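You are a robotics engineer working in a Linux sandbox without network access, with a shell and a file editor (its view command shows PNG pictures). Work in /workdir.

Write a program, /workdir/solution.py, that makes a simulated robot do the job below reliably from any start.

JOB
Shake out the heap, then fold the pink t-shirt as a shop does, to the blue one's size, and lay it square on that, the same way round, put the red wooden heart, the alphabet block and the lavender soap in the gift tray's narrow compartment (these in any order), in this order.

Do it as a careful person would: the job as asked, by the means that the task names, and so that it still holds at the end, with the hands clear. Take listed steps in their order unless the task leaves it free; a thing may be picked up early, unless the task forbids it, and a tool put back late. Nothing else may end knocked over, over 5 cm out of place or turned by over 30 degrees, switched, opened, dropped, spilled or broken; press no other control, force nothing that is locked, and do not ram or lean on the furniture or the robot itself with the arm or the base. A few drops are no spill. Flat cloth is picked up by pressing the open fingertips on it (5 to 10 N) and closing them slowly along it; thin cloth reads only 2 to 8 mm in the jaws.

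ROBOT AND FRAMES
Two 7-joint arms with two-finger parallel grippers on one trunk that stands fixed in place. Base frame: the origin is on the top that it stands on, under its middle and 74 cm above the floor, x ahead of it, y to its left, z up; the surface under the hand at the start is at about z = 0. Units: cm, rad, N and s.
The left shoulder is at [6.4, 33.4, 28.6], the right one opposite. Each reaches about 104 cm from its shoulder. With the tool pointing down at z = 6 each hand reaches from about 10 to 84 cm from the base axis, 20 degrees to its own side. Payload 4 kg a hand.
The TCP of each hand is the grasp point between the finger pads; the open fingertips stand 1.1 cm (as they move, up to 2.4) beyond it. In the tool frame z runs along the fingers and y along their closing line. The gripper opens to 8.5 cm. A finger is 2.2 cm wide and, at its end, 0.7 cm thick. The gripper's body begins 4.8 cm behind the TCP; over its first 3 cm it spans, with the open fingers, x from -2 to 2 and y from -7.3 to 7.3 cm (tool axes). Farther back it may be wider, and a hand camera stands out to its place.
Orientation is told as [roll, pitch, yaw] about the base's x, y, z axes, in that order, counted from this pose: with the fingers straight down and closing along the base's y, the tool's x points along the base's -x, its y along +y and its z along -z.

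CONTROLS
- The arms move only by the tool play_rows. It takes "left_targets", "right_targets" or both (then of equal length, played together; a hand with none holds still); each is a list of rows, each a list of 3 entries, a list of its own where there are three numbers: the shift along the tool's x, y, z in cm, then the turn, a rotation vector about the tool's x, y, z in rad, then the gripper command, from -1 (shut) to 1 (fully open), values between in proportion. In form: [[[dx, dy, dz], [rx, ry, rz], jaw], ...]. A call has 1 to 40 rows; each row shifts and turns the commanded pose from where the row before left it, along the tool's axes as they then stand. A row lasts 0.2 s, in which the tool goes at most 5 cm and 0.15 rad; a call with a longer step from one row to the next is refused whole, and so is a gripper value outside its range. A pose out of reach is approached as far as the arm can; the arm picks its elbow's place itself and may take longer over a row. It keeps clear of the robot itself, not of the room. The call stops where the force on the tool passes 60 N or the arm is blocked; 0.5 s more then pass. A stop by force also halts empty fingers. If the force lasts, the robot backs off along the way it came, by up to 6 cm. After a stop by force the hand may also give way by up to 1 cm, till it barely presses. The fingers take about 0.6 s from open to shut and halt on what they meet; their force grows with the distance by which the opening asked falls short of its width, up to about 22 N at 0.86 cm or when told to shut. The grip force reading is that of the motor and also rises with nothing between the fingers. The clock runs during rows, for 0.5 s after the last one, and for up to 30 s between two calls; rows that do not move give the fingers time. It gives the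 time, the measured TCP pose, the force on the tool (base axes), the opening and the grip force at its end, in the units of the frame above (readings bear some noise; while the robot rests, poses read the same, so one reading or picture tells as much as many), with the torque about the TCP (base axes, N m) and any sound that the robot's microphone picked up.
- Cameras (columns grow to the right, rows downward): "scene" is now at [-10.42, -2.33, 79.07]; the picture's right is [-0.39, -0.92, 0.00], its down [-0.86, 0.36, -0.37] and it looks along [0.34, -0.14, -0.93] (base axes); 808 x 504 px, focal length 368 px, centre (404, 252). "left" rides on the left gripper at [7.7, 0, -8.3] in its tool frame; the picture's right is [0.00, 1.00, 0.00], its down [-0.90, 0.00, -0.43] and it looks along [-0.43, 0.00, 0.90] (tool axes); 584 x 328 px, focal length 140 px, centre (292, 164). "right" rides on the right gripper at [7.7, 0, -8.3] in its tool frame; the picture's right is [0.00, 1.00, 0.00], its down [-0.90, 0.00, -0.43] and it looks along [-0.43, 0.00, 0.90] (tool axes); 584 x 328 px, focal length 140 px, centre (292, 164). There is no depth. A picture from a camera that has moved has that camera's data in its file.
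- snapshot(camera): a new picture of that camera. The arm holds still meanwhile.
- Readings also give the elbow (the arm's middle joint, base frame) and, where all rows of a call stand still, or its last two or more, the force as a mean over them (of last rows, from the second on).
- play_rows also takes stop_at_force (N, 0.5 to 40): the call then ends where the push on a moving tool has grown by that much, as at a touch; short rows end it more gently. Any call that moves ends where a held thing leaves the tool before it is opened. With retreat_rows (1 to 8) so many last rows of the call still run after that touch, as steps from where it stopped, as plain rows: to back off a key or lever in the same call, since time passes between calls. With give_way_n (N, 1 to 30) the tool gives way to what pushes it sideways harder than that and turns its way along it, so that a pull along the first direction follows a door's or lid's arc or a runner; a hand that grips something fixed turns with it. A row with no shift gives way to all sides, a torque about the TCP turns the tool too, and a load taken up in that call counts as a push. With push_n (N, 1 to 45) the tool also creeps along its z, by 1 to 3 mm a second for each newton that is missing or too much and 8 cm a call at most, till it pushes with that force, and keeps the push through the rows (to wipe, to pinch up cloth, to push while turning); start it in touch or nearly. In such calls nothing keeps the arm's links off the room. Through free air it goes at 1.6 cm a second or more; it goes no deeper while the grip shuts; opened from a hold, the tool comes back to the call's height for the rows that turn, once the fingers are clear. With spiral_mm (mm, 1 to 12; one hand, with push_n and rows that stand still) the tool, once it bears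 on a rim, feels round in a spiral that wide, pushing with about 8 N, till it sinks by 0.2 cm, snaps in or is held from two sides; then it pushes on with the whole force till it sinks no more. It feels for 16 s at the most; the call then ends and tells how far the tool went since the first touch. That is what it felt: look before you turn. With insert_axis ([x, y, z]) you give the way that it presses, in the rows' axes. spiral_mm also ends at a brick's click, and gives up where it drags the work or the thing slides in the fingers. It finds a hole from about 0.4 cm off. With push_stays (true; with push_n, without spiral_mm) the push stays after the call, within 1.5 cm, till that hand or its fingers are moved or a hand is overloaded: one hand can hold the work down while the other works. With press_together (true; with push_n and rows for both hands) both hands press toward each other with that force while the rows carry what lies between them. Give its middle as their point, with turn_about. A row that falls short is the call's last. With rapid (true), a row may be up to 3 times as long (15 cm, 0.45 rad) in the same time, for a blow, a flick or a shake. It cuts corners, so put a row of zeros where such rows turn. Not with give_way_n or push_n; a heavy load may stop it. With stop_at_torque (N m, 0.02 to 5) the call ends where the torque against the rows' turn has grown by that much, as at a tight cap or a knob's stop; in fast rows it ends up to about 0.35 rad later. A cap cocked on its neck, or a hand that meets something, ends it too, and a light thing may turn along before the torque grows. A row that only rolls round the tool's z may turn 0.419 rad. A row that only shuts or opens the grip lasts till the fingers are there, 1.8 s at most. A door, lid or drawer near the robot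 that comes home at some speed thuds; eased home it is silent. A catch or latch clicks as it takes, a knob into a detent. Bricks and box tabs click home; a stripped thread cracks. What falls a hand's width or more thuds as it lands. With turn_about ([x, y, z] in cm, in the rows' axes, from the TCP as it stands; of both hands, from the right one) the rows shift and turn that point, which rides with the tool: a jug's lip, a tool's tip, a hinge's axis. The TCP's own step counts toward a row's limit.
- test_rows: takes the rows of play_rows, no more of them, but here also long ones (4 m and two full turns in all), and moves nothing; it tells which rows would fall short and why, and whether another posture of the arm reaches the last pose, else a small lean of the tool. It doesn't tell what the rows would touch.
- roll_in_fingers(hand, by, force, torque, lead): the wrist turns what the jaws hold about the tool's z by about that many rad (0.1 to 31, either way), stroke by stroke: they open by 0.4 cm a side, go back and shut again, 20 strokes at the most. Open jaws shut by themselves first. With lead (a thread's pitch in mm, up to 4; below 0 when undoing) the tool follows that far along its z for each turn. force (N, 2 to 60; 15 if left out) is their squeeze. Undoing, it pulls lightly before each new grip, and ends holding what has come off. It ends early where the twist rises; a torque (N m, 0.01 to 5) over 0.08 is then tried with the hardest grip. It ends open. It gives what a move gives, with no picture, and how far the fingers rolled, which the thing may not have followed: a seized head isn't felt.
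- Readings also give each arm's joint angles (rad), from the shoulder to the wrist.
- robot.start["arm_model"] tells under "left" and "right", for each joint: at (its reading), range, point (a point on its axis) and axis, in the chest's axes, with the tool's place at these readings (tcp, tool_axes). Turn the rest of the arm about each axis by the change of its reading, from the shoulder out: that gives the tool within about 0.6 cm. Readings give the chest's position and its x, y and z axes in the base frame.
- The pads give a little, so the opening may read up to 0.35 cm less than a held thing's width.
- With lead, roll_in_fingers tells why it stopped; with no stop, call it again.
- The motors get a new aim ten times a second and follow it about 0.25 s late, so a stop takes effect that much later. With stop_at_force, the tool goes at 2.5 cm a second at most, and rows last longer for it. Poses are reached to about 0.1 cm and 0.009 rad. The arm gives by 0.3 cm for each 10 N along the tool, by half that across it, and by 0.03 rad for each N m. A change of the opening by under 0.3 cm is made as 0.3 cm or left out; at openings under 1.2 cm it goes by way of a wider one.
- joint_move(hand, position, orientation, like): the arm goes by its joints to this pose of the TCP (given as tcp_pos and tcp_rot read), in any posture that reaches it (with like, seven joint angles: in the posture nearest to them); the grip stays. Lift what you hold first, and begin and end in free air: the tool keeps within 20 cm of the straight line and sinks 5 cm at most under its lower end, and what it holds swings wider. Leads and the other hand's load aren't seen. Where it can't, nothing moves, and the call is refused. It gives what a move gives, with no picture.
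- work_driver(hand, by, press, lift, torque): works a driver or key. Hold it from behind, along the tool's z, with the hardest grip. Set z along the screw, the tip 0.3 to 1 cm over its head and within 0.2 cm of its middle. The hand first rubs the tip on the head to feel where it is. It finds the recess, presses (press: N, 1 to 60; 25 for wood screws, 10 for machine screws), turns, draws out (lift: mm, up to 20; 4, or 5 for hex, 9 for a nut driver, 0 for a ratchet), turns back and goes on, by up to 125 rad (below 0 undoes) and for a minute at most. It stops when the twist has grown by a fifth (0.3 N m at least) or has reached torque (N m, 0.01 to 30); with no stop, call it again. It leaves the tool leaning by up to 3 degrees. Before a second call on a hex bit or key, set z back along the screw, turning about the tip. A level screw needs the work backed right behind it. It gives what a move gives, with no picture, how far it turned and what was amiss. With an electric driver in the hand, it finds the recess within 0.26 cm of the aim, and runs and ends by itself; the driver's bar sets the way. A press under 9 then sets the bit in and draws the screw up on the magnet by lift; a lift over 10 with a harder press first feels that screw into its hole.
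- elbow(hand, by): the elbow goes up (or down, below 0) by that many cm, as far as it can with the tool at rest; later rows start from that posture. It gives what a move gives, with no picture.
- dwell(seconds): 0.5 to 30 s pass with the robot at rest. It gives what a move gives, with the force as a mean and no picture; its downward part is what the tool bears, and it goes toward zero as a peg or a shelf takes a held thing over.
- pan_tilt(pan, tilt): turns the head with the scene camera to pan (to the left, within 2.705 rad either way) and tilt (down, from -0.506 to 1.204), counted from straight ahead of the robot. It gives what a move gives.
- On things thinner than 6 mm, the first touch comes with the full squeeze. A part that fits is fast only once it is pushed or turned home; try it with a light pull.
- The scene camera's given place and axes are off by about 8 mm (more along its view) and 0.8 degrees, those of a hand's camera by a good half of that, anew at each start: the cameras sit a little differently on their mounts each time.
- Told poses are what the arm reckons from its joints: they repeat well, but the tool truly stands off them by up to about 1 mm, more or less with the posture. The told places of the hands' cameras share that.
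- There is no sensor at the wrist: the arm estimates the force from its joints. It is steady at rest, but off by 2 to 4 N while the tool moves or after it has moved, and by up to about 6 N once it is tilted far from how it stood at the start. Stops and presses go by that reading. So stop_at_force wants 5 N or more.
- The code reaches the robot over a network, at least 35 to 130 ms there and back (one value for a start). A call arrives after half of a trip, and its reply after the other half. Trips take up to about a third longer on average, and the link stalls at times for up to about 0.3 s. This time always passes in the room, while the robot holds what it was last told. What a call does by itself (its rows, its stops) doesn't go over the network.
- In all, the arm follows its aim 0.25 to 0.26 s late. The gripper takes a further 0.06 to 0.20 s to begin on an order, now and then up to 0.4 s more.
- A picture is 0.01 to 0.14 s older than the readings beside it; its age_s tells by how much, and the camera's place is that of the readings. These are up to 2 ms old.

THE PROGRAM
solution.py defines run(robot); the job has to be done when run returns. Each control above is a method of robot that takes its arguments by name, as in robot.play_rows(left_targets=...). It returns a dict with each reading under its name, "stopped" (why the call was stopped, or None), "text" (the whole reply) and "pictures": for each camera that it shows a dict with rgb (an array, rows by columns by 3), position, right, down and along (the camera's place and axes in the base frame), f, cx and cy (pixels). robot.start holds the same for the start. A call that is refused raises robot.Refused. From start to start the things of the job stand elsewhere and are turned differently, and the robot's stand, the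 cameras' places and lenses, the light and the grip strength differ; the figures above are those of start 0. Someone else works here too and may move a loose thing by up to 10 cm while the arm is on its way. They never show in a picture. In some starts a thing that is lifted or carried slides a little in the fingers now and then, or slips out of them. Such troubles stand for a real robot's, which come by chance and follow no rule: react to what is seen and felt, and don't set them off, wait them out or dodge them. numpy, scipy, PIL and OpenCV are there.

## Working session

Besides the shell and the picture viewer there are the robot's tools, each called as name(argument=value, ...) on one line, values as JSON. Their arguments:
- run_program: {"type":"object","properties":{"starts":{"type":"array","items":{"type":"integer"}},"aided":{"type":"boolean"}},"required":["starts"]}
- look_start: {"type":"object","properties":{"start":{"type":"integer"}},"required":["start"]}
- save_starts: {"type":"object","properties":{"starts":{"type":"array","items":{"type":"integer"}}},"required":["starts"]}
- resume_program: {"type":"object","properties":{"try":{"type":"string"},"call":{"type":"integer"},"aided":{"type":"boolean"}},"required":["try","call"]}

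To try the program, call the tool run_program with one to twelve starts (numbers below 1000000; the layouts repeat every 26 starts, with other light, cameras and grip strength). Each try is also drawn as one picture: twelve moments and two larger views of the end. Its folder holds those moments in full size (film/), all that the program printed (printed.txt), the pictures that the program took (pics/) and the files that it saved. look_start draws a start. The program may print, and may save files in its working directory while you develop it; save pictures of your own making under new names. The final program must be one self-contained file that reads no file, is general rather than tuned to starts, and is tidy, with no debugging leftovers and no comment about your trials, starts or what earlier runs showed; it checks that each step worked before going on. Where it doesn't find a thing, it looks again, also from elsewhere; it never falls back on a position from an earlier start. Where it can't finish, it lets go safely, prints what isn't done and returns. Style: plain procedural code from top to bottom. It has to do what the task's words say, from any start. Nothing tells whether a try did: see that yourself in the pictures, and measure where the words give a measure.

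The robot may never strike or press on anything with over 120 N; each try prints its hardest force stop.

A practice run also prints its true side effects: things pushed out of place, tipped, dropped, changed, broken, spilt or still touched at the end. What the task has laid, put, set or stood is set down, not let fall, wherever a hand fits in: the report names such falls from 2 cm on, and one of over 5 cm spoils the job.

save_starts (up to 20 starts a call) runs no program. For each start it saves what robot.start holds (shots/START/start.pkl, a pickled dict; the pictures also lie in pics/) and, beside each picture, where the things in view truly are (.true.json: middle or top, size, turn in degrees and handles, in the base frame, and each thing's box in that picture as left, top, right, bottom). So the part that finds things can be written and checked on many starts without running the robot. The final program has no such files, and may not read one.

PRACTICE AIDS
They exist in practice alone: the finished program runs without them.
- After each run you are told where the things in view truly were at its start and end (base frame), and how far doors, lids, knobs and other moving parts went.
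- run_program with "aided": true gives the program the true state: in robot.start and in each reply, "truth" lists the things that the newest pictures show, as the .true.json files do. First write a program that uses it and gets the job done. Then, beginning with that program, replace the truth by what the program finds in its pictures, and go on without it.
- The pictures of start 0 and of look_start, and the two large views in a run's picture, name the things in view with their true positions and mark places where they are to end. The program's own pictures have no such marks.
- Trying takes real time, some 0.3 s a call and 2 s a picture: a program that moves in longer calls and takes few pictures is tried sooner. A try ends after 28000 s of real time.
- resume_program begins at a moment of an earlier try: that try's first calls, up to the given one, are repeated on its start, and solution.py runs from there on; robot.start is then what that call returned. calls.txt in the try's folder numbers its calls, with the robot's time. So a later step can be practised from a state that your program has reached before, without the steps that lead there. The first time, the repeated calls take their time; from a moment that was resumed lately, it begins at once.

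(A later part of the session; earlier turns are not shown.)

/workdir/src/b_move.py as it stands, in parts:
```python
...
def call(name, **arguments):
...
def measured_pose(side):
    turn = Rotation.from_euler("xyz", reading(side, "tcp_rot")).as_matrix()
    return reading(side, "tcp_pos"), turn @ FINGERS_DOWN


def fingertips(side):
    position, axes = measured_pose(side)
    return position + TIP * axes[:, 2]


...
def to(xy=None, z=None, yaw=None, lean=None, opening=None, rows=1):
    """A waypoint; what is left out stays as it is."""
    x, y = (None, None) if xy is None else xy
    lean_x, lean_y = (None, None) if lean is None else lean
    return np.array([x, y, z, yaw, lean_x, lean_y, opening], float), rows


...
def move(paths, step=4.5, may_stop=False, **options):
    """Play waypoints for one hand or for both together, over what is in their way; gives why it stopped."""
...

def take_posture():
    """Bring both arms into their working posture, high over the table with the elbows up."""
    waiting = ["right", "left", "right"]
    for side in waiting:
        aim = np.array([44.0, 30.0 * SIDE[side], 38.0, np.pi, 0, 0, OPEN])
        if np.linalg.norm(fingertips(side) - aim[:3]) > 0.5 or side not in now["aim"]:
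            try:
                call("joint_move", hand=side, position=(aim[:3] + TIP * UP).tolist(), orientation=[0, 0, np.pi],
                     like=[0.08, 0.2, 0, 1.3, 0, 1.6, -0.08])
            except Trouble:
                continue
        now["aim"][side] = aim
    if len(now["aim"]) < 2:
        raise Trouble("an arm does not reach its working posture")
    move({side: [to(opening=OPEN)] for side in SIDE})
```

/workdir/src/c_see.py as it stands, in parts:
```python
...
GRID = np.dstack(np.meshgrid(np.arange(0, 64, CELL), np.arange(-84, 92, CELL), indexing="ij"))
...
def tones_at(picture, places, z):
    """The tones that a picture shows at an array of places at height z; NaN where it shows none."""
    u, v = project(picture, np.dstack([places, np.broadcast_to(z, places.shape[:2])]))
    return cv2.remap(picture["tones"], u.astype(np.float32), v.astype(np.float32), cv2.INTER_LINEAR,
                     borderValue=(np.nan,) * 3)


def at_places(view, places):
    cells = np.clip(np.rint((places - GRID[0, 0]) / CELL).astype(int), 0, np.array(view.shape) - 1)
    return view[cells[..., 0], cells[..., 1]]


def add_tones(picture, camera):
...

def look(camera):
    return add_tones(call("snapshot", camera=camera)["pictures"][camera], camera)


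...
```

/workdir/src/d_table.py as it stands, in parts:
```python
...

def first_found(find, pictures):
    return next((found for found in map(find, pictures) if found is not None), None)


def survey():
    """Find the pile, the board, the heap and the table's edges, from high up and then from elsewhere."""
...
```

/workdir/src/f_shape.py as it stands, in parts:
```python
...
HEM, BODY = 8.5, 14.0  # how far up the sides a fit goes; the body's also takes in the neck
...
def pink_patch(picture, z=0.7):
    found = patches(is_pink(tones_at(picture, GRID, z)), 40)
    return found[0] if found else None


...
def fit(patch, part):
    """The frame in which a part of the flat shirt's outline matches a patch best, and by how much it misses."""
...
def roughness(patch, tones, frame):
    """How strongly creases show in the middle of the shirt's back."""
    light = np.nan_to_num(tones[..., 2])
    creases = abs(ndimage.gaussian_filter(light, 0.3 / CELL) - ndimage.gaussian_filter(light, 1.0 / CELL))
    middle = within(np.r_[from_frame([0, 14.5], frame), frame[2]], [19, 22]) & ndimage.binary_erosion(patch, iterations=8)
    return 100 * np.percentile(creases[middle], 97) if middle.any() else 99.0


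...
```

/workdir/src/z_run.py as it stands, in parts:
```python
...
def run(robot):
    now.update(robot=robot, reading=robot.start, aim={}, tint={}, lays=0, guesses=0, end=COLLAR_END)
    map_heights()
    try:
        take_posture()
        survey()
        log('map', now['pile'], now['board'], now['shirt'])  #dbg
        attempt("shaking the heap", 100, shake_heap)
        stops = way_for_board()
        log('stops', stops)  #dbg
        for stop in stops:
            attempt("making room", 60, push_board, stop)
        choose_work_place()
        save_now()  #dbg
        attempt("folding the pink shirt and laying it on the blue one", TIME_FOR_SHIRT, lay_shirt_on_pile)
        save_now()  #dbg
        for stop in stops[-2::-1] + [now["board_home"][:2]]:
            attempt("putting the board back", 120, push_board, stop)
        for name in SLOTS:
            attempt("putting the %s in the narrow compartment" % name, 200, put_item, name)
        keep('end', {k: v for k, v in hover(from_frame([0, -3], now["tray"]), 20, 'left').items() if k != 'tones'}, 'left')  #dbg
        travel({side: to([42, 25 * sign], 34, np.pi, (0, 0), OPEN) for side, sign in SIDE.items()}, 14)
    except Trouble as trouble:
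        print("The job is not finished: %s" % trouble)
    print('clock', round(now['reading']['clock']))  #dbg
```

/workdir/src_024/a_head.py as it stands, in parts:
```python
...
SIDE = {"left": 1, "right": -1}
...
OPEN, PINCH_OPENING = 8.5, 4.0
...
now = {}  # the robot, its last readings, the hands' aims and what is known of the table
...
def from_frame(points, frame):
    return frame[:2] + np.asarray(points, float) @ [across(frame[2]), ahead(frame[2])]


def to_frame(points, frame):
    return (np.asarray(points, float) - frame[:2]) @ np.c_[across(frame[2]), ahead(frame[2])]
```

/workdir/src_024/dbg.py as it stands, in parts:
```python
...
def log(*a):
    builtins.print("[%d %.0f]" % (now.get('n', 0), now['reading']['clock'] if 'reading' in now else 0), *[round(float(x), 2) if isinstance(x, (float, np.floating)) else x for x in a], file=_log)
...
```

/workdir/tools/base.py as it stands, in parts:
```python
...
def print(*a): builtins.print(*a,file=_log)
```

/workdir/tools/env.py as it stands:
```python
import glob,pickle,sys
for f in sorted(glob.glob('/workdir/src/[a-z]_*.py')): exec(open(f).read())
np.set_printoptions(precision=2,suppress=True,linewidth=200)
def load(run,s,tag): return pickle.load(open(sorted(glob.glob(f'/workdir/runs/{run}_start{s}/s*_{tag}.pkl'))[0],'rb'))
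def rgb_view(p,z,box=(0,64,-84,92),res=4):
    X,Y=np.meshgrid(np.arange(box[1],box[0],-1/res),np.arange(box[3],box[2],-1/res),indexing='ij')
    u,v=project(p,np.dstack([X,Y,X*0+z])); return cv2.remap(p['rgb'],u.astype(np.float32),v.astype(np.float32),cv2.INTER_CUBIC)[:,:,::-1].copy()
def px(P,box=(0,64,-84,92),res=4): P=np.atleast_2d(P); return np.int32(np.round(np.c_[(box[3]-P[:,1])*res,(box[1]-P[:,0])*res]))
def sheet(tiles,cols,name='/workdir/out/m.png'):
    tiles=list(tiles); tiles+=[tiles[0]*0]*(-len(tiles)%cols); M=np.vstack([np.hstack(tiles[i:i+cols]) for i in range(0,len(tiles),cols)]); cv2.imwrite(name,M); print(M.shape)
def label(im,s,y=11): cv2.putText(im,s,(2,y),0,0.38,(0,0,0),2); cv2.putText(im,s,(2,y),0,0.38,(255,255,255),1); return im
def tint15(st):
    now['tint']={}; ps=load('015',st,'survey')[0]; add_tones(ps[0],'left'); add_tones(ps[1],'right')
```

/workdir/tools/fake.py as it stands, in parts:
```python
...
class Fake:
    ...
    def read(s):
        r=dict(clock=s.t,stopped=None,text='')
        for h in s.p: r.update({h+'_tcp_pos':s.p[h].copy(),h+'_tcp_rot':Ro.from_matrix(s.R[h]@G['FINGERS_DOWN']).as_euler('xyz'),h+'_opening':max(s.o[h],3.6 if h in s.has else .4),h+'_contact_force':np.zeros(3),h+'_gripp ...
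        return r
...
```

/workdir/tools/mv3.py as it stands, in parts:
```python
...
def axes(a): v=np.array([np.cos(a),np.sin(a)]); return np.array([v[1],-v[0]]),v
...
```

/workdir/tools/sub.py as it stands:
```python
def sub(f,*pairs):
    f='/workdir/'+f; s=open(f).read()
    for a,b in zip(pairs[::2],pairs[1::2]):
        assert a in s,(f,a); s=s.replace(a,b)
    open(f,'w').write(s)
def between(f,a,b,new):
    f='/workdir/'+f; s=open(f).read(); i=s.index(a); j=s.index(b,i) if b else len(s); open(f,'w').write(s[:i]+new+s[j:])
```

View /workdir/out/m.png

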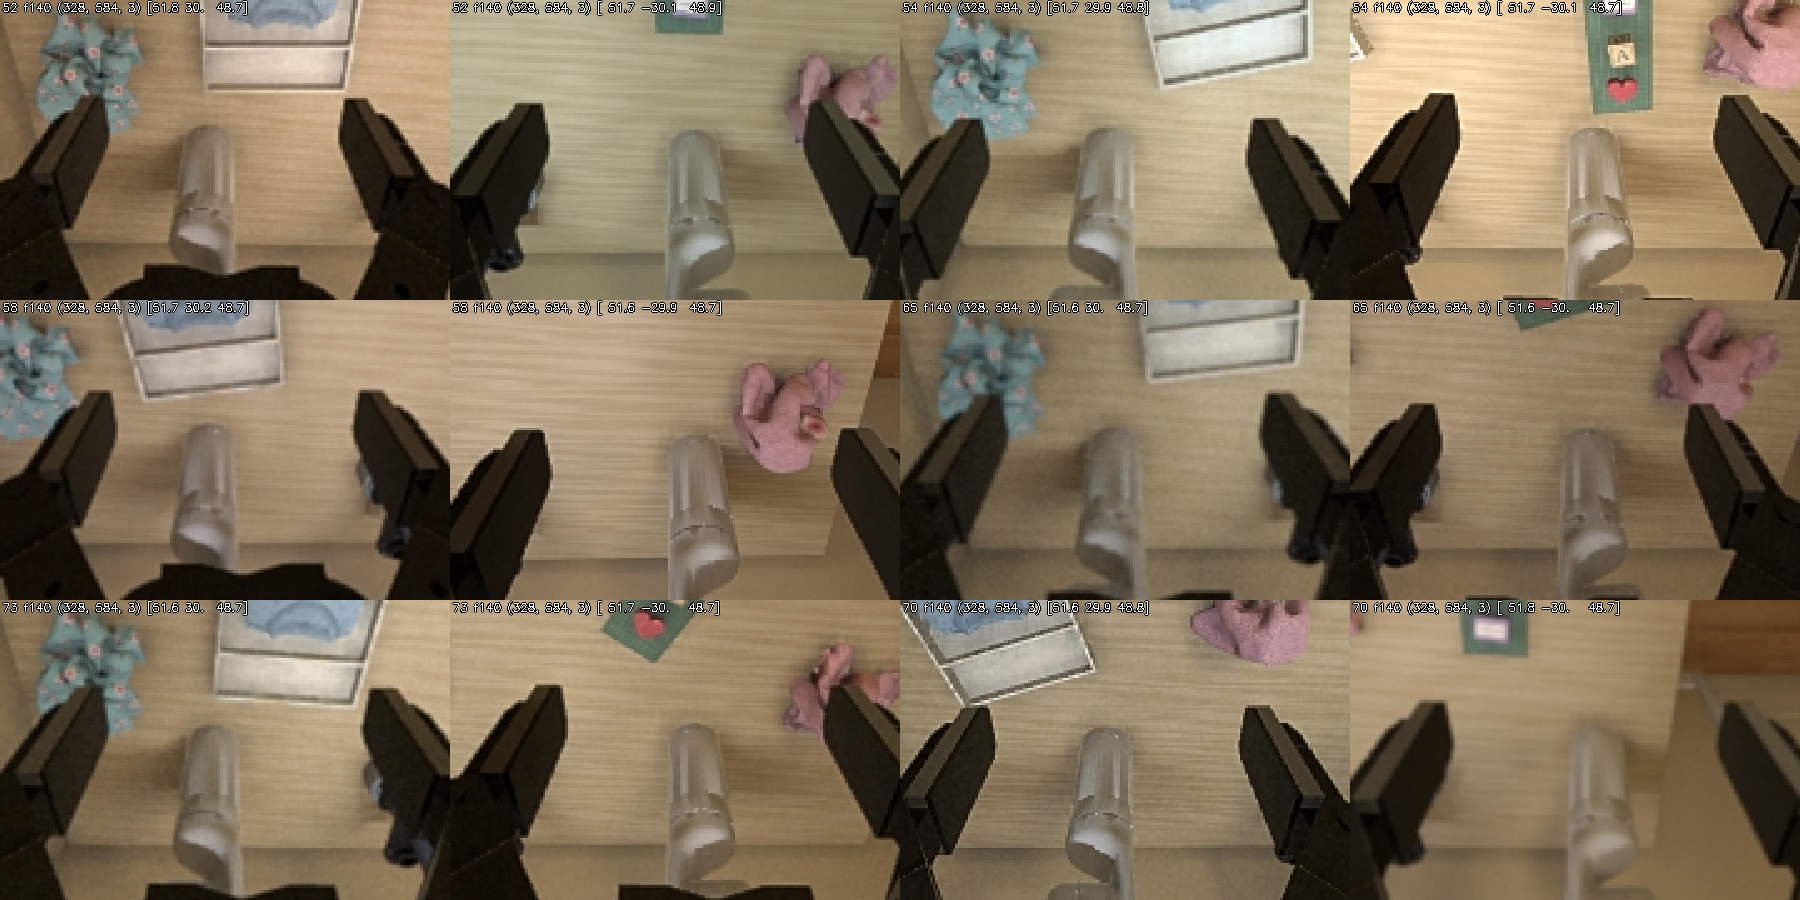

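```bash
cd /workdir; cat > tools/cal.py <<'E'
exec(open('/workdir/tools/env.py').read())
import json
def feats(rgbs,p):
    grey=np.max([r.mean(2)/np.median(r[100:200,192:392].mean(2)) for r in rgbs],axis=0)
    big=cv2.resize(grey.astype(np.float32),None,fx=4,fy=4,interpolation=cv2.INTER_CUBIC)<0.55
    lab,_=ndimage.label(big); out=[]
    for sg in (-1,1):
        v0,u0=170*4,int((292+sg*55-35)*4); w=lab[v0:v0+52*4,u0:u0+70*4]
        k=np.bincount(w[w>0]).argmax(); v,u=np.nonzero(w==k)
        out.append(((sg*(sg*u).min()+u0+.5)/4,(v.min()+v0)/4))
    return np.array(out)
rows=[]
for d in sorted(glob.glob('runs/02[45]_start*')):
    r,s=d[5:8],d.split('start')[1]; ps=load(r,s,'survey')[0]
    for side,p in zip(SIDE,ps):
        st=cv2.imread(f'{d}/pics/000_{side}.png')[:,:,::-1]; F=feats([p['rgb'],st],p); F1=feats([p['rgb']],p)
        rows.append((r,s,side,F)); 
        if abs(F-F1).max()>0.8: print('single differs',s,side,F.ravel(),F1.ravel())
A=np.array([[F[1,0]-F[0,0],F[:,0].mean()-292,F[:,1].mean()-164,F[1,1]-F[0,1]] for *_,F in rows]); print('mean',A.mean(0),'sd',A.std(0),'min',A.min(0),'max',A.max(0))
off={}
for (r,s,side,F),a in zip(rows,A):
    tz=12.24-2*140*4.26/a[0]*A[:,0].mean()/97.4; tx=-a[1]*(12.24-tz)/140; Z2=11.3; ty=A[:,2].mean()*Z2/140-a[2]*(Z2-tz)/140
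    off[r,s,side]=np.array([tx,ty,tz])
T=np.array(list(off.values())); print('t sd',T.std(0),'max',abs(T).max(0))
pickle.dump(off,open('out/off.pkl','wb'))
E0,E1=[],[]
for (r,s,side),t in off.items():
    for f in sorted(glob.glob(f'runs/{r}_start{s}/s*_hover.pkl')):
        things,truth,tint=pickle.load(open(f,'rb'))
        if things[1]!=side: continue
        p=things[0]; now['tint']={'c':tint[side]}; add_tones(p,'c'); q=dict(p); q['position']=p['position']+t@np.array([p['right'],p['down'],p['along']])
        for name,find in (('folded blue',find_pile),('green board',find_board)):
            tr=next(v for k,v in truth.items() if name in k)
            if np.linalg.norm(p['position'][:2]-tr['centre'][:2])>10: continue
            a,b=find(p),find(q)
            if a is None or b is None: continue
            E0.append([name[0]=='g',*(a[:2]-tr['centre'][:2])]); E1.append([name[0]=='g',*(b[:2]-tr['centre'][:2])])
E0,E1=np.array(E0),np.array(E1)
for k in (0,1):
    m=E0[:,0]==k; print('board' if k else 'pile',m.sum(),'before',E0[m,1:].mean(0),E0[m,1:].std(0),'after',E1[m,1:].mean(0),E1[m,1:].std(0),abs(E1[m,1:]).max(0))
E
python3 tools/cal.py
```

```text
single differs 26 left [244.12 188.75 338.88 189.25] [244.12 185.   338.88 189.25]
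single differs 26 right [237.12 189.75 336.62 189.25] [237.12 189.75 335.62 179.5 ]
single differs 31 right [240.38 189.5  340.38 187.5 ] [240.38 189.5  339.88 182.25]
single differs 41 right [241.88 195.   339.88 193.25] [241.88 195.   319.38 170.  ]
single differs 42 right [244.12 193.75 339.38 193.5 ] [244.12 193.75 338.12 170.  ]
single differs 43 right [239.12 189.5  340.38 189.  ] [239.12 189.5  338.62 184.5 ]
single differs 48 left [234.62 185.25 334.62 184.25] [234.62 182.75 334.62 184.25]
single differs 48 right [246.62 188.5  339.62 188.25] [246.62 188.5  339.62 177.5 ]
single differs 52 left [245.38 188.   337.62 189.5 ] [245.38 184.5  337.62 189.5 ]
single differs 52 right [241.62 191.25 342.88 190.  ] [241.62 191.25 342.88 177.5 ]
single differs 60 right [244.62 183.75 345.12 183.75] [244.62 183.75 345.12 182.5 ]
single differs 65 left [244.88 186.5  346.12 187.5 ] [244.88 182.5  346.12 187.5 ]
single differs 70 right [243.12 190.75 348.88 191.  ] [242.88 191.   348.12 190.  ]
single differs 73 left [245.38 184.75 346.88 185.5 ] [245.38 181.   346.88 185.5 ]
single differs 73 right [248.62 184.25 351.12 184.  ] [248.62 184.25 344.62 174.5 ]
mean [98.7   0.48 25.37 -0.11] sd [4.32 3.5  3.85 0.77] min [91.75 -7.38 19.25 -2.  ] max [112.     7.88  37.62   1.75]
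t sd [0.3  0.29 0.53] max [0.66 0.6  1.45]
pile 57 before [ 0.06 -0.13] [0.34 0.32] after [ 0.25 -0.11] [0.14 0.16] [0.7  0.45]
board 140 before [-0.17 -0.22] [0.58 0.58] after [-0.08 -0.22] [0.4 0.5] [1.55 1.23]
```

```bash
cd /workdir; cp -r src src_025; cat tools/sub.py; python3 - <<'E'
exec(open('/workdir/tools/sub.py').read())
sub('c_see','''def look(camera):
    return add_tones(call("snapshot", camera=camera)["pictures"][camera], camera)
''','''def view_axes(picture):
    return np.array([picture["right"], picture["down"], picture["along"]])


def look(side):
    picture = call("snapshot", camera=side)["pictures"][side]
    picture["position"] = picture["position"] + now["offset"].get(side, np.zeros(3)) @ view_axes(picture)
    return add_tones(picture, side)


def camera_offset(pictures, position, axes):
    """How far a hand's camera sits from its told place, along its own axes, by where it shows the open fingertips."""
    picture = pictures[-1]
    dark = np.max([each["tones"][..., 2] for each in pictures], axis=0) < -0.75
    v, u = (np.indices(dark.shape) + 0.5 - np.reshape([picture["cy"], picture["cx"]], (2, 1, 1))) / picture["f"]
    inner, top = [], []
    for sign in (-1, 1):
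        labels = ndimage.label(dark & (abs(v - 0.24) < 0.18) & (abs(sign * u - 0.4) < 0.25))[0]
        finger = labels == np.bincount(labels[labels > 0], minlength=1).argmax()
        inner.append(sign * (sign * u[finger]).min())
        top.append(v[finger].min())
    near, far = (position + np.array([(-1.1, 0, 1.1), (1.1, 0, 1.1)]) @ axes.T - picture["position"]) @ view_axes(picture).T
    depth = OPEN / (inner[1] - inner[0])
    forward = near[2] - depth
    return np.array([near[0] - np.mean(inner) * depth, far[1] - np.mean(top) * (far[2] - forward), forward])


def find_cameras():
    """Note where both hands' cameras truly sit; of several pictures, only the fingers are dark in all."""
    pictures = {side: [] for side in SIDE}
    for x, y in ((44, 30), (52, 20), (50, 40), (40, 16)):
        move({side: [to([x, y * sign], 38)] for side, sign in SIDE.items()})
        for side in set(SIDE) - set(now["offset"]):
            pictures[side].append(look(side))
            offset = camera_offset(pictures[side], *measured_pose(side))
            log('camera', side, offset * 10)  #dbg
            if len(pictures[side]) > 1 and (abs(offset) < [1.2, 1.2, 2.2]).all():
                now["offset"][side] = offset
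        if len(now["offset"]) == 2:
            return
''')
sub('z_run','tint={}, lays','tint={}, offset={}, lays')
sub('z_run','''        take_posture()
        survey()''','''        take_posture()
        find_cameras()
        survey()''')
E
cat > tools/cal2.py <<'E'
exec(open('/workdir/tools/env.py').read())
off=pickle.load(open('out/off.pkl','rb')); D=[]; new={}
for (r,s,side),t in off.items():
    things,_,tint=load(r,s,'survey'); p=things[list(SIDE).index(side)]; now['tint']={'c':tint[side]}; add_tones(p,'c')
    q=dict(p); q['rgb']=cv2.imread(f'runs/{r}_start{s}/pics/000_{side}.png')[:,:,::-1]; add_tones(q,'c')
    y=p['right']; z=0.903*p['along']-0.429*p['down']; x=np.cross(y,z); ax=np.c_[x,y,z]; pos=p['position']-ax@[7.7,0,-8.3]
    o=camera_offset([q,p],pos,ax); new[r,s,side]=o; D.append(np.r_[o,o-t,camera_offset([p],pos,ax)-o])
D=np.array(D); print(D.mean(0),D.std(0),abs(D).max(0),sep='\n'); pickle.dump(new,open('out/off2.pkl','wb'))
import os
P=[]
for d in os.listdir('shots'):
    st=pickle.load(open(f'shots/{d}/start.pkl','rb')); now['reading']=st
    for side in SIDE:
        pos,ax=measured_pose(side); p=st['pictures'][side]; P.append(np.r_[(p['position']-pos)@ax,p['along']@ax,p['f'],p['cx']])
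print(np.mean(P,0),np.std(P,0))
E
python3 tools/cal2.py
```

```text
def sub(f,*pairs):
    f='/workdir/'+f; s=open(f).read()
    for a,b in zip(pairs[::2],pairs[1::2]):
        assert a in s,(f,a); s=s.replace(a,b)
    open(f,'w').write(s)
def between(f,a,b,new):
    f='/workdir/'+f; s=open(f).read(); i=s.index(a); j=s.index(b,i) if b else len(s); open(f,'w').write(s[:i]+new+s[j:])Traceback (most recent call last):
  File "<stdin>", line 2, in <module>
  File "<string>", line 2, in sub
FileNotFoundError: [Errno 2] No such file or directory: '/workdir/c_see'
Traceback (most recent call last):
  File "/workdir/tools/cal2.py", line 7, in <module>
    o=camera_offset([q,p],pos,ax); new[r,s,side]=o; D.append(np.r_[o,o-t,camera_offset([p],pos,ax)-o])
      ^^^^^^^^^^^^^
NameError: name 'camera_offset' is not defined
```

```bash
cd /workdir; python3 - <<'E'
exec(open('/workdir/tools/sub.py').read())
sub('src/c_see.py','''def look(camera):
    return add_tones(call("snapshot", camera=camera)["pictures"][camera], camera)
''','''def view_axes(picture):
    return np.array([picture["right"], picture["down"], picture["along"]])


def look(side):
    picture = call("snapshot", camera=side)["pictures"][side]
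    picture["position"] = picture["position"] + now["offset"].get(side, np.zeros(3)) @ view_axes(picture)
    return add_tones(picture, side)


def camera_offset(pictures, position, axes):
    """How far a hand's camera sits from its told place, along its own axes, by where it shows the open fingertips."""
    picture = pictures[-1]
    dark = np.max([each["tones"][..., 2] for each in pictures], axis=0) < -0.75
    v, u = (np.indices(dark.shape) + 0.5 - np.reshape([picture["cy"], picture["cx"]], (2, 1, 1))) / picture["f"]
    inner, top = [], []
    for sign in (-1, 1):
        labels = ndimage.label(dark & (abs(v - 0.24) < 0.18) & (abs(sign * u - 0.4) < 0.25))[0]
        finger = labels == np.bincount(labels[labels > 0], minlength=1).argmax()
        inner.append(sign * (sign * u[finger]).min())
        top.append(v[finger].min())
    near, far = (position + np.array([(-1.1, 0, 1.1), (1.1, 0, 1.1)]) @ axes.T - picture["position"]) @ view_axes(picture).T
    depth = OPEN / (inner[1] - inner[0])
    forward = near[2] - depth
    return np.array([near[0] - np.mean(inner) * depth, far[1] - np.mean(top) * (far[2] - forward), forward])


def find_cameras():
    """Note where both hands' cameras truly sit; of several pictures, only the fingers are dark in all."""
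    pictures = {side: [] for side in SIDE}
    for x, y in ((44, 30), (52, 20), (50, 40), (40, 16)):
        move({side: [to([x, y * sign], 38)] for side, sign in SIDE.items()})
        for side in set(SIDE) - set(now["offset"]):
            pictures[side].append(look(side))
            offset = camera_offset(pictures[side], *measured_pose(side))
            log('camera', side, offset * 10)  #dbg
            if len(pictures[side]) > 1 and (abs(offset) < [1.2, 1.2, 2.2]).all():
                now["offset"][side] = offset
        if len(now["offset"]) == 2:
            return
''')
sub('src/z_run.py','tint={}, lays','tint={}, offset={}, lays','''        take_posture()
        survey()''','''        take_posture()
        find_cameras()
        survey()''')
E
python3 tools/cal2.py
```

```text
[-0.03 -0.1   0.36  0.01 -0.1   0.38  0.08  0.04 -0.23]
[0.29 0.28 0.49 0.03 0.05 0.09 0.32 0.1  0.91]
[0.59 0.67 1.76 0.12 0.16 0.53 1.42 0.38 4.07]
[  7.68  -0.01  -8.31  -0.43  -0.     0.9  139.6  292.  ] [0.06 0.05 0.07 0.   0.   0.   0.   0.  ]
```

```bash
cd /workdir; python3 - <<'E'
exec(open('/workdir/tools/sub.py').read())
between('src/c_see.py','    near, far = (position','def hover','''    edges = position + np.array([(-1.1, 0, 0.75), (1.1, 0, 0.75)]) @ axes.T
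    near, far = (edges - picture["position"]) @ view_axes(picture).T
    depth = OPEN / (inner[1] - inner[0])
    forward = near[2] - depth
    return np.array([near[0] - np.mean(inner) * depth, far[1] - np.mean(top) * (far[2] - forward), forward])


def find_cameras():
    """Note where both hands' cameras truly sit; of pictures from several places, only the fingers are dark in all."""
    pictures = {side: [] for side in SIDE}
    for x, y in ((44, 30), (52, 19), (52, 34)):
        move({side: [to([x, y * sign], 38)] for side, sign in SIDE.items()})
        for side in SIDE:
            pictures[side].append(look(side))
    for side in SIDE:
        offset = camera_offset(pictures[side], *measured_pose(side))
        log('camera mm', side, offset * 10)  #dbg
        if (abs(offset) < [1.5, 1.5, 2.5]).all():
            now["offset"][side] = offset


''')
E
python3 tools/cal2.py | head -2
cat > tools/rq.py <<'E'
exec(open('/workdir/tools/env.py').read())
import re,os
off=pickle.load(open('out/off2.pkl','rb'))
def down(r,s,n,z=.7):
    things,truth,tint=pickle.load(open(f'runs/{r}_start{s}/s{n:03d}_down.pkl','rb')); p=things[0]; now['tint']={'c':tint[things[1]]}; add_tones(p,'c')
    p['position']=p['position']+off.get((r,s,things[1]),np.zeros(3))@view_axes(p)
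    return pink_patch(p,z),tones_at(p,GRID,z),truth['pink baby t-shirt'],p
def flats(runs):
    for r in runs:
        for d in sorted(glob.glob(f'runs/{r}_start*')):
            s=d.split('start')[1]; L=open(d+'/log.txt').read().split('\n'); last=''
            for i,l in enumerate(L):
                if 'lay_by_end' in l: last=' '.join(l.split()[3:4])+('h' if 'home' in l else 's')
                m=re.match(r'\[(\d+) .*STATE area (\d+) body ([\d.]+) hem ([\d.]+) face (-?1)',l)
                if m and m[5]=='1' and int(m[2])>720 and float(m[3])<.9 and last.endswith('h'): yield r,s,int(m[1]),last
if sys.argv[0].endswith('rq.py'):
    out=[]
    for r,s,n,last in flats(sys.argv[1:]):
        patch,tones,t,p=down(r,s,n); fr,miss=fit(patch,BODY); out.append((r,s,n,last,patch,tones.astype(np.float16),t,fr,miss,fit(patch,HEM)[1]))
    pickle.dump(out,open('out/flats.pkl','wb')); print(len(out))
E
python3 tools/rq.py 024 025
```

```text
[-0.03  0.05  0.04  0.01  0.05  0.07  0.08  0.04 -0.23]
[0.29 0.28 0.49 0.03 0.05 0.09 0.32 0.1  0.91]
45
```

```bash
cd /workdir; cat > tools/rq2.py <<'E'
exec(open('/workdir/tools/env.py').read())
F=pickle.load(open('out/flats.pkl','rb')); tiles=[]
for r,s,n,last,patch,tones,t,fr,miss,hm in F:
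    tones=tones.astype(np.float32); L=to_frame(GRID[patch],fr); A=to_frame(GRID,fr); light=np.nan_to_num(tones[...,2])
    val=ndimage.grey_closing(ndimage.gaussian_filter(light,.7),size=6)-ndimage.gaussian_filter(light,.7)
    top=L[abs(L[:,0])<8,1].max()
    reg=ndimage.binary_erosion(patch,iterations=2)&(A[...,1]>top-4.5)&(abs(A[...,0])<8.5)
    # seam: arc template
    xs=np.linspace(-4.6,4.6,15); best=max(((at_places(val*patch,from_frame(np.c_[xs+dx,top-dy+0.075*xs**2+sl*xs],fr)).clip(0,.2).mean(),dx) for dx in np.arange(-4,4.1,.25) for dy in np.arange(1.5,4.6,.25) for sl in (-.12,-.06,0,.06,.12)))
    n1=L[L[:,1]>top-1.5,0]; n1=(n1.min()+n1.max())/2
    n2=L[L[:,1]>top-3,0].mean()
    nk=to_frame(t['neck'][:2],fr); oc=to_frame(np.array(t['own_corners'])[:2,:2],fr); oc=oc[np.argsort(oc[:,0])]
    cor=[12.8-(sg*L[:,0]-L[:,1]).max() for sg in (-1,1)]
    w=[np.ptp(L[abs(L[:,1]-y)<.6,0]) for y in (4,12)]
    sl=L[abs(L[:,1]-23)<4,0]
    print(r,s,n,last,'m%.2f h%.2f r%.1f'%(miss,hm,roughness(patch,tones,fr)),'neck %.1f | %.1f %.1f %.1f'%(nk[0],n1-nk[0],n2-nk[0],best[1]-nk[0]),'top %.1f'%top,'cor %.1f %.1f'%tuple(cor),'oc %.1f %.1f'%tuple(oc[:,1]),'w %.1f %.1f'%tuple(w),'sl %.0f %.0f'%(sl.min(),sl.max()))
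E
python3 tools/rq2.py
```

```text
024 26 109 1h m0.65 h0.41 r4.1 neck 0.1 | -0.4 -0.5 -0.6 top 33.7 cor 1.3 1.0 oc 0.4 0.5 w 25.1 25.5 sl -17 16
024 26 125 -1h m0.51 h0.35 r3.0 neck 0.0 | -0.3 -0.0 -0.0 top 33.4 cor 0.5 -0.5 oc -0.4 -0.6 w 25.8 25.8 sl -18 18
024 26 259 -1h m0.35 h0.25 r4.4 neck -0.9 | 1.1 1.7 0.1 top 33.4 cor 1.3 0.3 oc 0.4 -0.1 w 25.8 25.6 sl -20 20
024 26 303 1h m0.84 h0.80 r4.5 neck -2.5 | 1.1 1.7 -0.8 top 32.5 cor 5.2 1.2 oc 3.4 0.2 w 24.0 24.8 sl -21 16
024 27 198 1h m0.66 h0.56 r3.1 neck 1.4 | 1.0 1.0 0.1 top 33.0 cor 1.0 2.9 oc 0.4 2.1 w 24.4 24.9 sl -16 18
024 31 196 -1h m0.57 h0.29 r4.2 neck -0.2 | -0.3 -0.5 0.7 top 33.9 cor 1.7 -0.1 oc 0.1 -0.2 w 25.1 25.1 sl -18 15
024 31 214 1h m0.62 h0.24 r3.8 neck -0.5 | -1.5 -2.2 0.0 top 33.2 cor 2.0 0.3 oc 0.8 0.2 w 25.5 25.4 sl -19 17
024 36 266 1h m0.59 h0.25 r4.3 neck -0.5 | 0.8 1.5 -0.0 top 32.3 cor 1.4 0.7 oc 0.8 0.7 w 25.9 25.9 sl -20 20
024 36 312 1h m0.45 h0.32 r3.1 neck -1.5 | 0.8 0.6 0.7 top 33.4 cor 1.3 -0.3 oc 0.1 0.0 w 25.3 25.3 sl -18 20
024 39 258 1h m0.68 h0.36 r5.2 neck -0.4 | -5.4 -3.0 -0.1 top 32.7 cor 2.7 1.2 oc 2.2 0.2 w 25.1 25.1 sl -21 17
024 39 276 -1h m0.66 h0.25 r5.1 neck -0.2 | -2.4 -2.8 -0.6 top 32.5 cor 1.9 0.8 oc 0.7 -0.3 w 25.3 25.3 sl -21 17
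024 39 293 1h m0.48 h0.31 r4.8 neck -0.5 | -1.1 -1.2 -0.0 top 32.8 cor 1.8 1.3 oc 0.5 0.3 w 25.0 24.8 sl -21 19
024 39 311 -1h m0.44 h0.29 r4.5 neck -0.8 | -0.7 -0.7 0.3 top 32.9 cor 1.6 0.6 oc 0.8 -0.2 w 25.0 24.8 sl -21 18
024 41 228 1h m0.47 h0.34 r8.6 neck -1.0 | 1.3 2.2 -0.7 top 32.7 cor 1.4 0.4 oc 0.2 0.4 w 24.8 24.6 sl -11 16
024 41 281 -1h m0.33 h0.25 r3.0 neck -0.7 | 0.5 0.3 0.2 top 33.2 cor -0.1 0.2 oc -0.7 -0.2 w 25.3 25.6 sl -16 15
024 42 142 -1h m0.44 h0.29 r3.2 neck -2.0 | 1.1 1.5 0.2 top 32.7 cor 1.7 -0.6 oc -0.2 -0.3 w 25.4 25.2 sl -17 17
024 43 135 -1h m0.48 h0.22 r2.9 neck -1.0 | -0.5 -0.5 -0.2 top 33.5 cor 1.0 -0.3 oc 0.0 -0.1 w 25.5 25.8 sl -16 19
024 48 122 -1h m0.71 h0.35 r5.8 neck -0.6 | -0.5 -0.5 0.1 top 33.9 cor 1.1 0.1 oc -0.1 0.6 w 24.8 24.5 sl -15 17
024 48 142 1h m0.73 h0.22 r2.9 neck -1.5 | -4.5 -2.5 0.5 top 32.6 cor 1.1 0.7 oc 0.2 0.4 w 25.3 25.8 sl -20 20
024 48 160 -1h m0.69 h0.23 r3.3 neck -1.7 | -4.7 -2.4 -0.1 top 33.0 cor 1.4 0.6 oc 0.3 0.0 w 25.3 25.8 sl -21 19
024 48 177 1h m0.64 h0.20 r3.3 neck -0.8 | -5.1 -3.7 -0.7 top 33.1 cor 1.1 0.3 oc 0.5 -0.3 w 25.4 25.7 sl -20 20
025 52 101 1h m0.31 h0.21 r7.1 neck -0.3 | 0.6 0.9 -0.5 top 32.8 cor 1.3 0.9 oc 1.0 0.6 w 25.5 25.0 sl -18 19
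025 52 135 -1h m0.48 h0.29 r4.1 neck -0.7 | 0.3 0.4 -0.0 top 33.4 cor 0.7 -0.3 oc -0.1 -0.1 w 24.5 25.2 sl -20 18
025 54 131 1h m0.49 h0.29 r2.9 neck -1.9 | 0.6 0.3 0.9 top 33.4 cor 1.3 0.0 oc 0.4 0.0 w 25.1 25.2 sl -20 20
025 54 291 1h m0.50 h0.23 r3.0 neck -1.1 | -0.6 -1.1 0.1 top 33.3 cor 1.1 -0.5 oc 0.4 -0.1 w 25.2 25.2 sl -20 20
025 55 128 1h m0.42 h0.24 r2.8 neck -1.2 | -0.0 0.1 -0.1 top 33.4 cor 1.2 -0.3 oc 0.0 -0.4 w 25.5 25.8 sl -21 19
025 55 278 1h m0.48 h0.57 r3.2 neck -0.3 | -0.3 -0.3 0.6 top 33.0 cor 1.7 2.5 oc 2.2 2.8 w 25.5 24.8 sl -19 20
025 58 138 1h m0.34 h0.26 r3.2 neck -0.9 | 0.5 0.6 0.1 top 33.2 cor 0.5 -0.3 oc -0.1 -0.1 w 25.1 25.6 sl -18 19
025 58 173 1h m0.32 h0.23 r3.0 neck -0.4 | 0.0 -0.4 0.1 top 33.0 cor 0.5 0.1 oc 0.2 -0.1 w 25.3 25.5 sl -19 19
025 58 190 1h m0.29 h0.22 r3.1 neck 0.2 | -0.4 -0.6 -0.4 top 32.9 cor -0.0 0.1 oc 0.3 -0.2 w 25.5 25.5 sl -21 20
025 58 207 1h m0.29 h0.20 r2.9 neck 0.5 | -0.2 -0.4 -1.0 top 33.2 cor 0.3 -0.0 oc 0.6 0.0 w 25.5 25.8 sl -21 20
025 58 224 1h m0.24 h0.20 r2.9 neck 0.4 | -0.4 -0.8 -0.1 top 32.9 cor 0.7 0.1 oc 0.9 0.1 w 25.5 25.8 sl -20 21
025 60 153 -1h m0.26 h0.20 r3.2 neck 0.5 | -0.1 -0.1 -0.5 top 33.0 cor 0.4 -0.2 oc -0.3 0.5 w 25.8 25.3 sl -17 15
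025 65 186 1h m0.59 h0.48 r3.1 neck -1.7 | 0.7 1.1 0.9 top 32.3 cor 2.9 0.7 oc 3.7 0.0 w 24.6 25.3 sl -19 19
025 65 326 1h m0.36 h0.29 r2.5 neck 1.1 | 0.2 0.2 0.4 top 32.9 cor 1.0 1.6 oc 0.1 1.3 w 25.3 25.8 sl -19 19
025 67 139 -1h m0.28 h0.26 r4.3 neck 0.1 | -0.3 -0.1 -1.1 top 33.2 cor 0.4 0.2 oc -0.5 0.1 w 25.3 25.0 sl -16 16
025 67 157 1h m0.32 h0.21 r2.9 neck 0.8 | 0.3 0.6 -0.0 top 32.9 cor 0.5 0.9 oc -0.0 -0.2 w 25.6 25.6 sl -20 20
025 67 338 1h m0.46 h0.31 r3.3 neck -1.3 | -0.7 -0.5 -0.5 top 32.7 cor 1.5 0.5 oc 0.2 -0.3 w 24.8 25.5 sl -22 19
025 70 129 1h m0.44 h0.35 r3.5 neck -0.8 | -0.4 -0.2 -0.4 top 33.3 cor 1.0 0.4 oc -0.5 -0.6 w 25.3 25.8 sl -20 17
025 70 285 1h m0.52 h0.36 r3.7 neck -2.0 | 0.1 0.1 0.2 top 33.3 cor 1.3 0.1 oc 0.0 -0.6 w 24.9 24.8 sl -21 19
025 73 128 1h m0.36 h0.21 r2.9 neck -0.5 | -0.3 -0.5 -1.2 top 33.7 cor 0.8 0.5 oc 0.1 -0.2 w 25.3 25.6 sl -21 20
025 73 273 1h m0.49 h0.33 r3.4 neck -0.8 | 0.8 0.8 1.0 top 33.7 cor 0.9 0.1 oc -0.6 -0.2 w 24.6 24.6 sl -21 19
025 76 141 1h m0.76 h0.39 r3.2 neck -0.8 | -5.1 -3.2 0.6 top 33.1 cor 2.3 0.7 oc 1.1 0.1 w 24.7 25.0 sl -19 19
025 76 176 -1h m0.47 h0.26 r2.5 neck -0.1 | -1.2 -1.0 -0.6 top 33.3 cor 0.9 -0.8 oc 0.6 -0.7 w 25.3 24.9 sl -16 16
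025 77 100 1h m0.43 h0.52 r2.7 neck -1.0 | 0.7 1.0 1.3 top 32.9 cor 2.6 1.3 oc 2.0 2.1 w 24.8 25.5 sl -20 20
```

```bash
cd /workdir; sed -n '/STACKED/,$p' runs/025_start58/log.txt | cut -c1-210 | sed -n 2,14p; echo; sed -n '/STACKED/,$p' runs/025_start76/log.txt | cut -c1-210 | sed -n 2,12p; sed -n '303,312p' runs/025_start58/calls.txt | cut -c1-200; sed -n '240,251p' runs/025_start76/calls.txt | cut -c1-200; cat runs/025_start58/printed.txt | tail -5 | cut -c1-400
```

```text
[272 520] board [ 31.8 -44.3   1.9] {'name': 'small green board', 'centre': [32.7, -44.1, 0.4], 'size': [10.0, 26.0, 0.8], 'yaw': -161.0, 'tilt': 0, 'foot_top_z': [0.0, 0.8]}
[276 530] pushed l:[40.  15.1 29.9] F[ 2.  -0.4  0.5] o4.0 g0.0 r:[ 34.4 -51.9   0.1] F[-0.9 -0.4 -1.7] o2.95 g0.0
[280 535] board [ 29.8 -38.4   1.9] {'name': 'small green board', 'centre': [30.8, -38.2, 0.4], 'size': [10.0, 26.0, 0.8], 'yaw': -162.0, 'tilt': 0, 'foot_top_z': [0.0, 0.8]}
[282 537] board [ 29.8 -38.5   1.9] {'name': 'small green board', 'centre': [30.8, -38.2, 0.4], 'size': [10.0, 26.0, 0.8], 'yaw': -162.0, 'tilt': 0, 'foot_top_z': [0.0, 0.8]}
[286 547] pushed l:[40. 15. 30.] F[ 1.3 -0.2  0.6] o4.0 g0.1 r:[ 39.1 -35.3   0.2] F[-5.1 -0.4  0.6] o3.04 g0.1
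[290 551] board [ 44.5 -33.7   1.9] {'name': 'small green board', 'centre': [44.9, -33.5, 0.4], 'size': [10.0, 26.0, 0.8], 'yaw': -162.0, 'tilt': 0, 'foot_top_z': [0.0, 0.8]}
[292 553] search block [ 44.5 -33.7] [ 44.7 -33.9   0.5] 0.14 {'name': 'alphabet block', 'centre': [44.8, -33.5, 2.6], 'size': [3.6, 3.6, 3.6], 'yaw': -156.0, 'tilt': 0, 'foot_top_z': [0.8, 4.4]}
[292 553] item block right [ 44.7 -33.9   1.5   3.6   0.    0.    0. ] [22.5 39.3  1.5  3.2  0.   0.   0. ] 0.81
[294 558] tray [33.5 34.2  0.1] 0.09 {'name': "gift tray's narrow compartment", 'top': [22.8, 32.6, 0.5], 'size': [22.0, 7.4], 'yaw': 98.0}
[294 558] item block right [ 44.7 -33.9   1.5   3.6   0.    0.    0. ] [20.9 38.9  1.5  3.3  0.   0.   0. ] 0.09
[298 565] near block [ 44.6 -34.5   0.4] {'name': 'alphabet block', 'centre': [44.8, -33.5, 2.6], 'size': [3.6, 3.6, 3.6], 'yaw': -156.0, 'tilt': 0, 'foot_top_z': [0.8, 4.4]}
[301 571] took l:[40.  65.8 30. ] F[-0.9 -0.2 -1.1] o4.0 g0.1 r:[ 44.6 -34.5   1. ] F[-2.1 -1.6 -0.8] o3.6 g26.8
[305 584] set down l:[40.  65.8 30. ] F[-0.9 -0.2 -1. ] o4.0 g0.0 r:[20.9 38.9  0.9] F[-1.3 -0.3  1.8] o3.6 g26.6

[222 433] board [ 28.2 -42.3   0. ] {'name': 'small green board', 'centre': [27.8, -42.0, 0.4], 'size': [10.0, 26.0, 0.8], 'yaw': 92.0, 'tilt': 0, 'foot_top_z': [0.0, 0.8]}
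[226 444] pushed l:[40.  15.  29.9] F[ 0.8  0.  -0.6] o4.03 g0.1 r:[ 27.9 -33.1   0.3] F[-0.7 -4.6  6.9] o3.04 g0.0
[230 450] board [ 27.9 -27.2   0. ] {'name': 'small green board', 'centre': [27.4, -26.9, 0.4], 'size': [10.0, 26.0, 0.8], 'yaw': 92.0, 'tilt': 0, 'foot_top_z': [0.0, 0.8]}
[232 453] search block [ 27.9 -27.2] [ 27.6 -27.1   0.2] 0.18 {'name': 'alphabet block', 'centre': [27.3, -26.9, 2.6], 'size': [3.6, 3.6, 3.6], 'yaw': 98.0, 'tilt': 0, 'foot_top_z': [0.8, 4.4]}
[232 453] item block right [ 27.6 -27.1   1.5   3.3   0.    0.    0. ] [21.7 34.6  1.5  3.5  0.   0.   0. ] 0.8
[234 458] tray [35.4 32.6  0.4] 0.11 {'name': "gift tray's narrow compartment", 'top': [24.1, 28.6, 0.5], 'size': [22.0, 7.4], 'yaw': 111.0}
[234 458] item block right [ 27.6 -27.1   1.5   3.3   0.    0.    0. ] [22.  34.1  1.5  3.5  0.   0.   0. ] 0.1
[238 464] near block [ 27.9 -27.    0.2] {'name': 'alphabet block', 'centre': [27.3, -26.9, 2.6], 'size': [3.6, 3.6, 3.6], 'yaw': 98.0, 'tilt': 0, 'foot_top_z': [0.8, 4.4]}
[241 470] took l:[40. 61. 30.] F[ 0.2 -1.1  0.4] o4.03 g0.1 r:[ 28.  -27.    1.2] F[-1.8 -2.2  0.9] o3.59 g23.6
[245 481] set down l:[40. 61. 30.] F[ 0.  -0.9  0.4] o4.03 g0.1 r:[22.  34.   1.3] F[-1.4 -1.2  3.2] o3.59 g23.4
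[246 484] TROUBLE putting the bloc a hand fell short by 2 cm
303 580.3 s play_rows
304 581.5 s play_rows
305 583.8 s play_rows
306 588.3 s play_rows
307 589.6 s play_rows
308 590.5 s play_rows
309 591.5 s play_rows
310 593.2 s play_rows
311 597.4 s joint_move
312 601.5 s joint_move
240 467.9 s play_rows
241 470.0 s play_rows
242 471.1 s play_rows
243 477.5 s play_rows
244 478.7 s play_rows
245 480.8 s play_rows
246 484.1 s play_rows
247 485.5 s play_rows
248 486.3 s play_rows
249 487.6 s play_rows
250 488.6 s play_rows
251 491.6 s play_rows
clock 697
```

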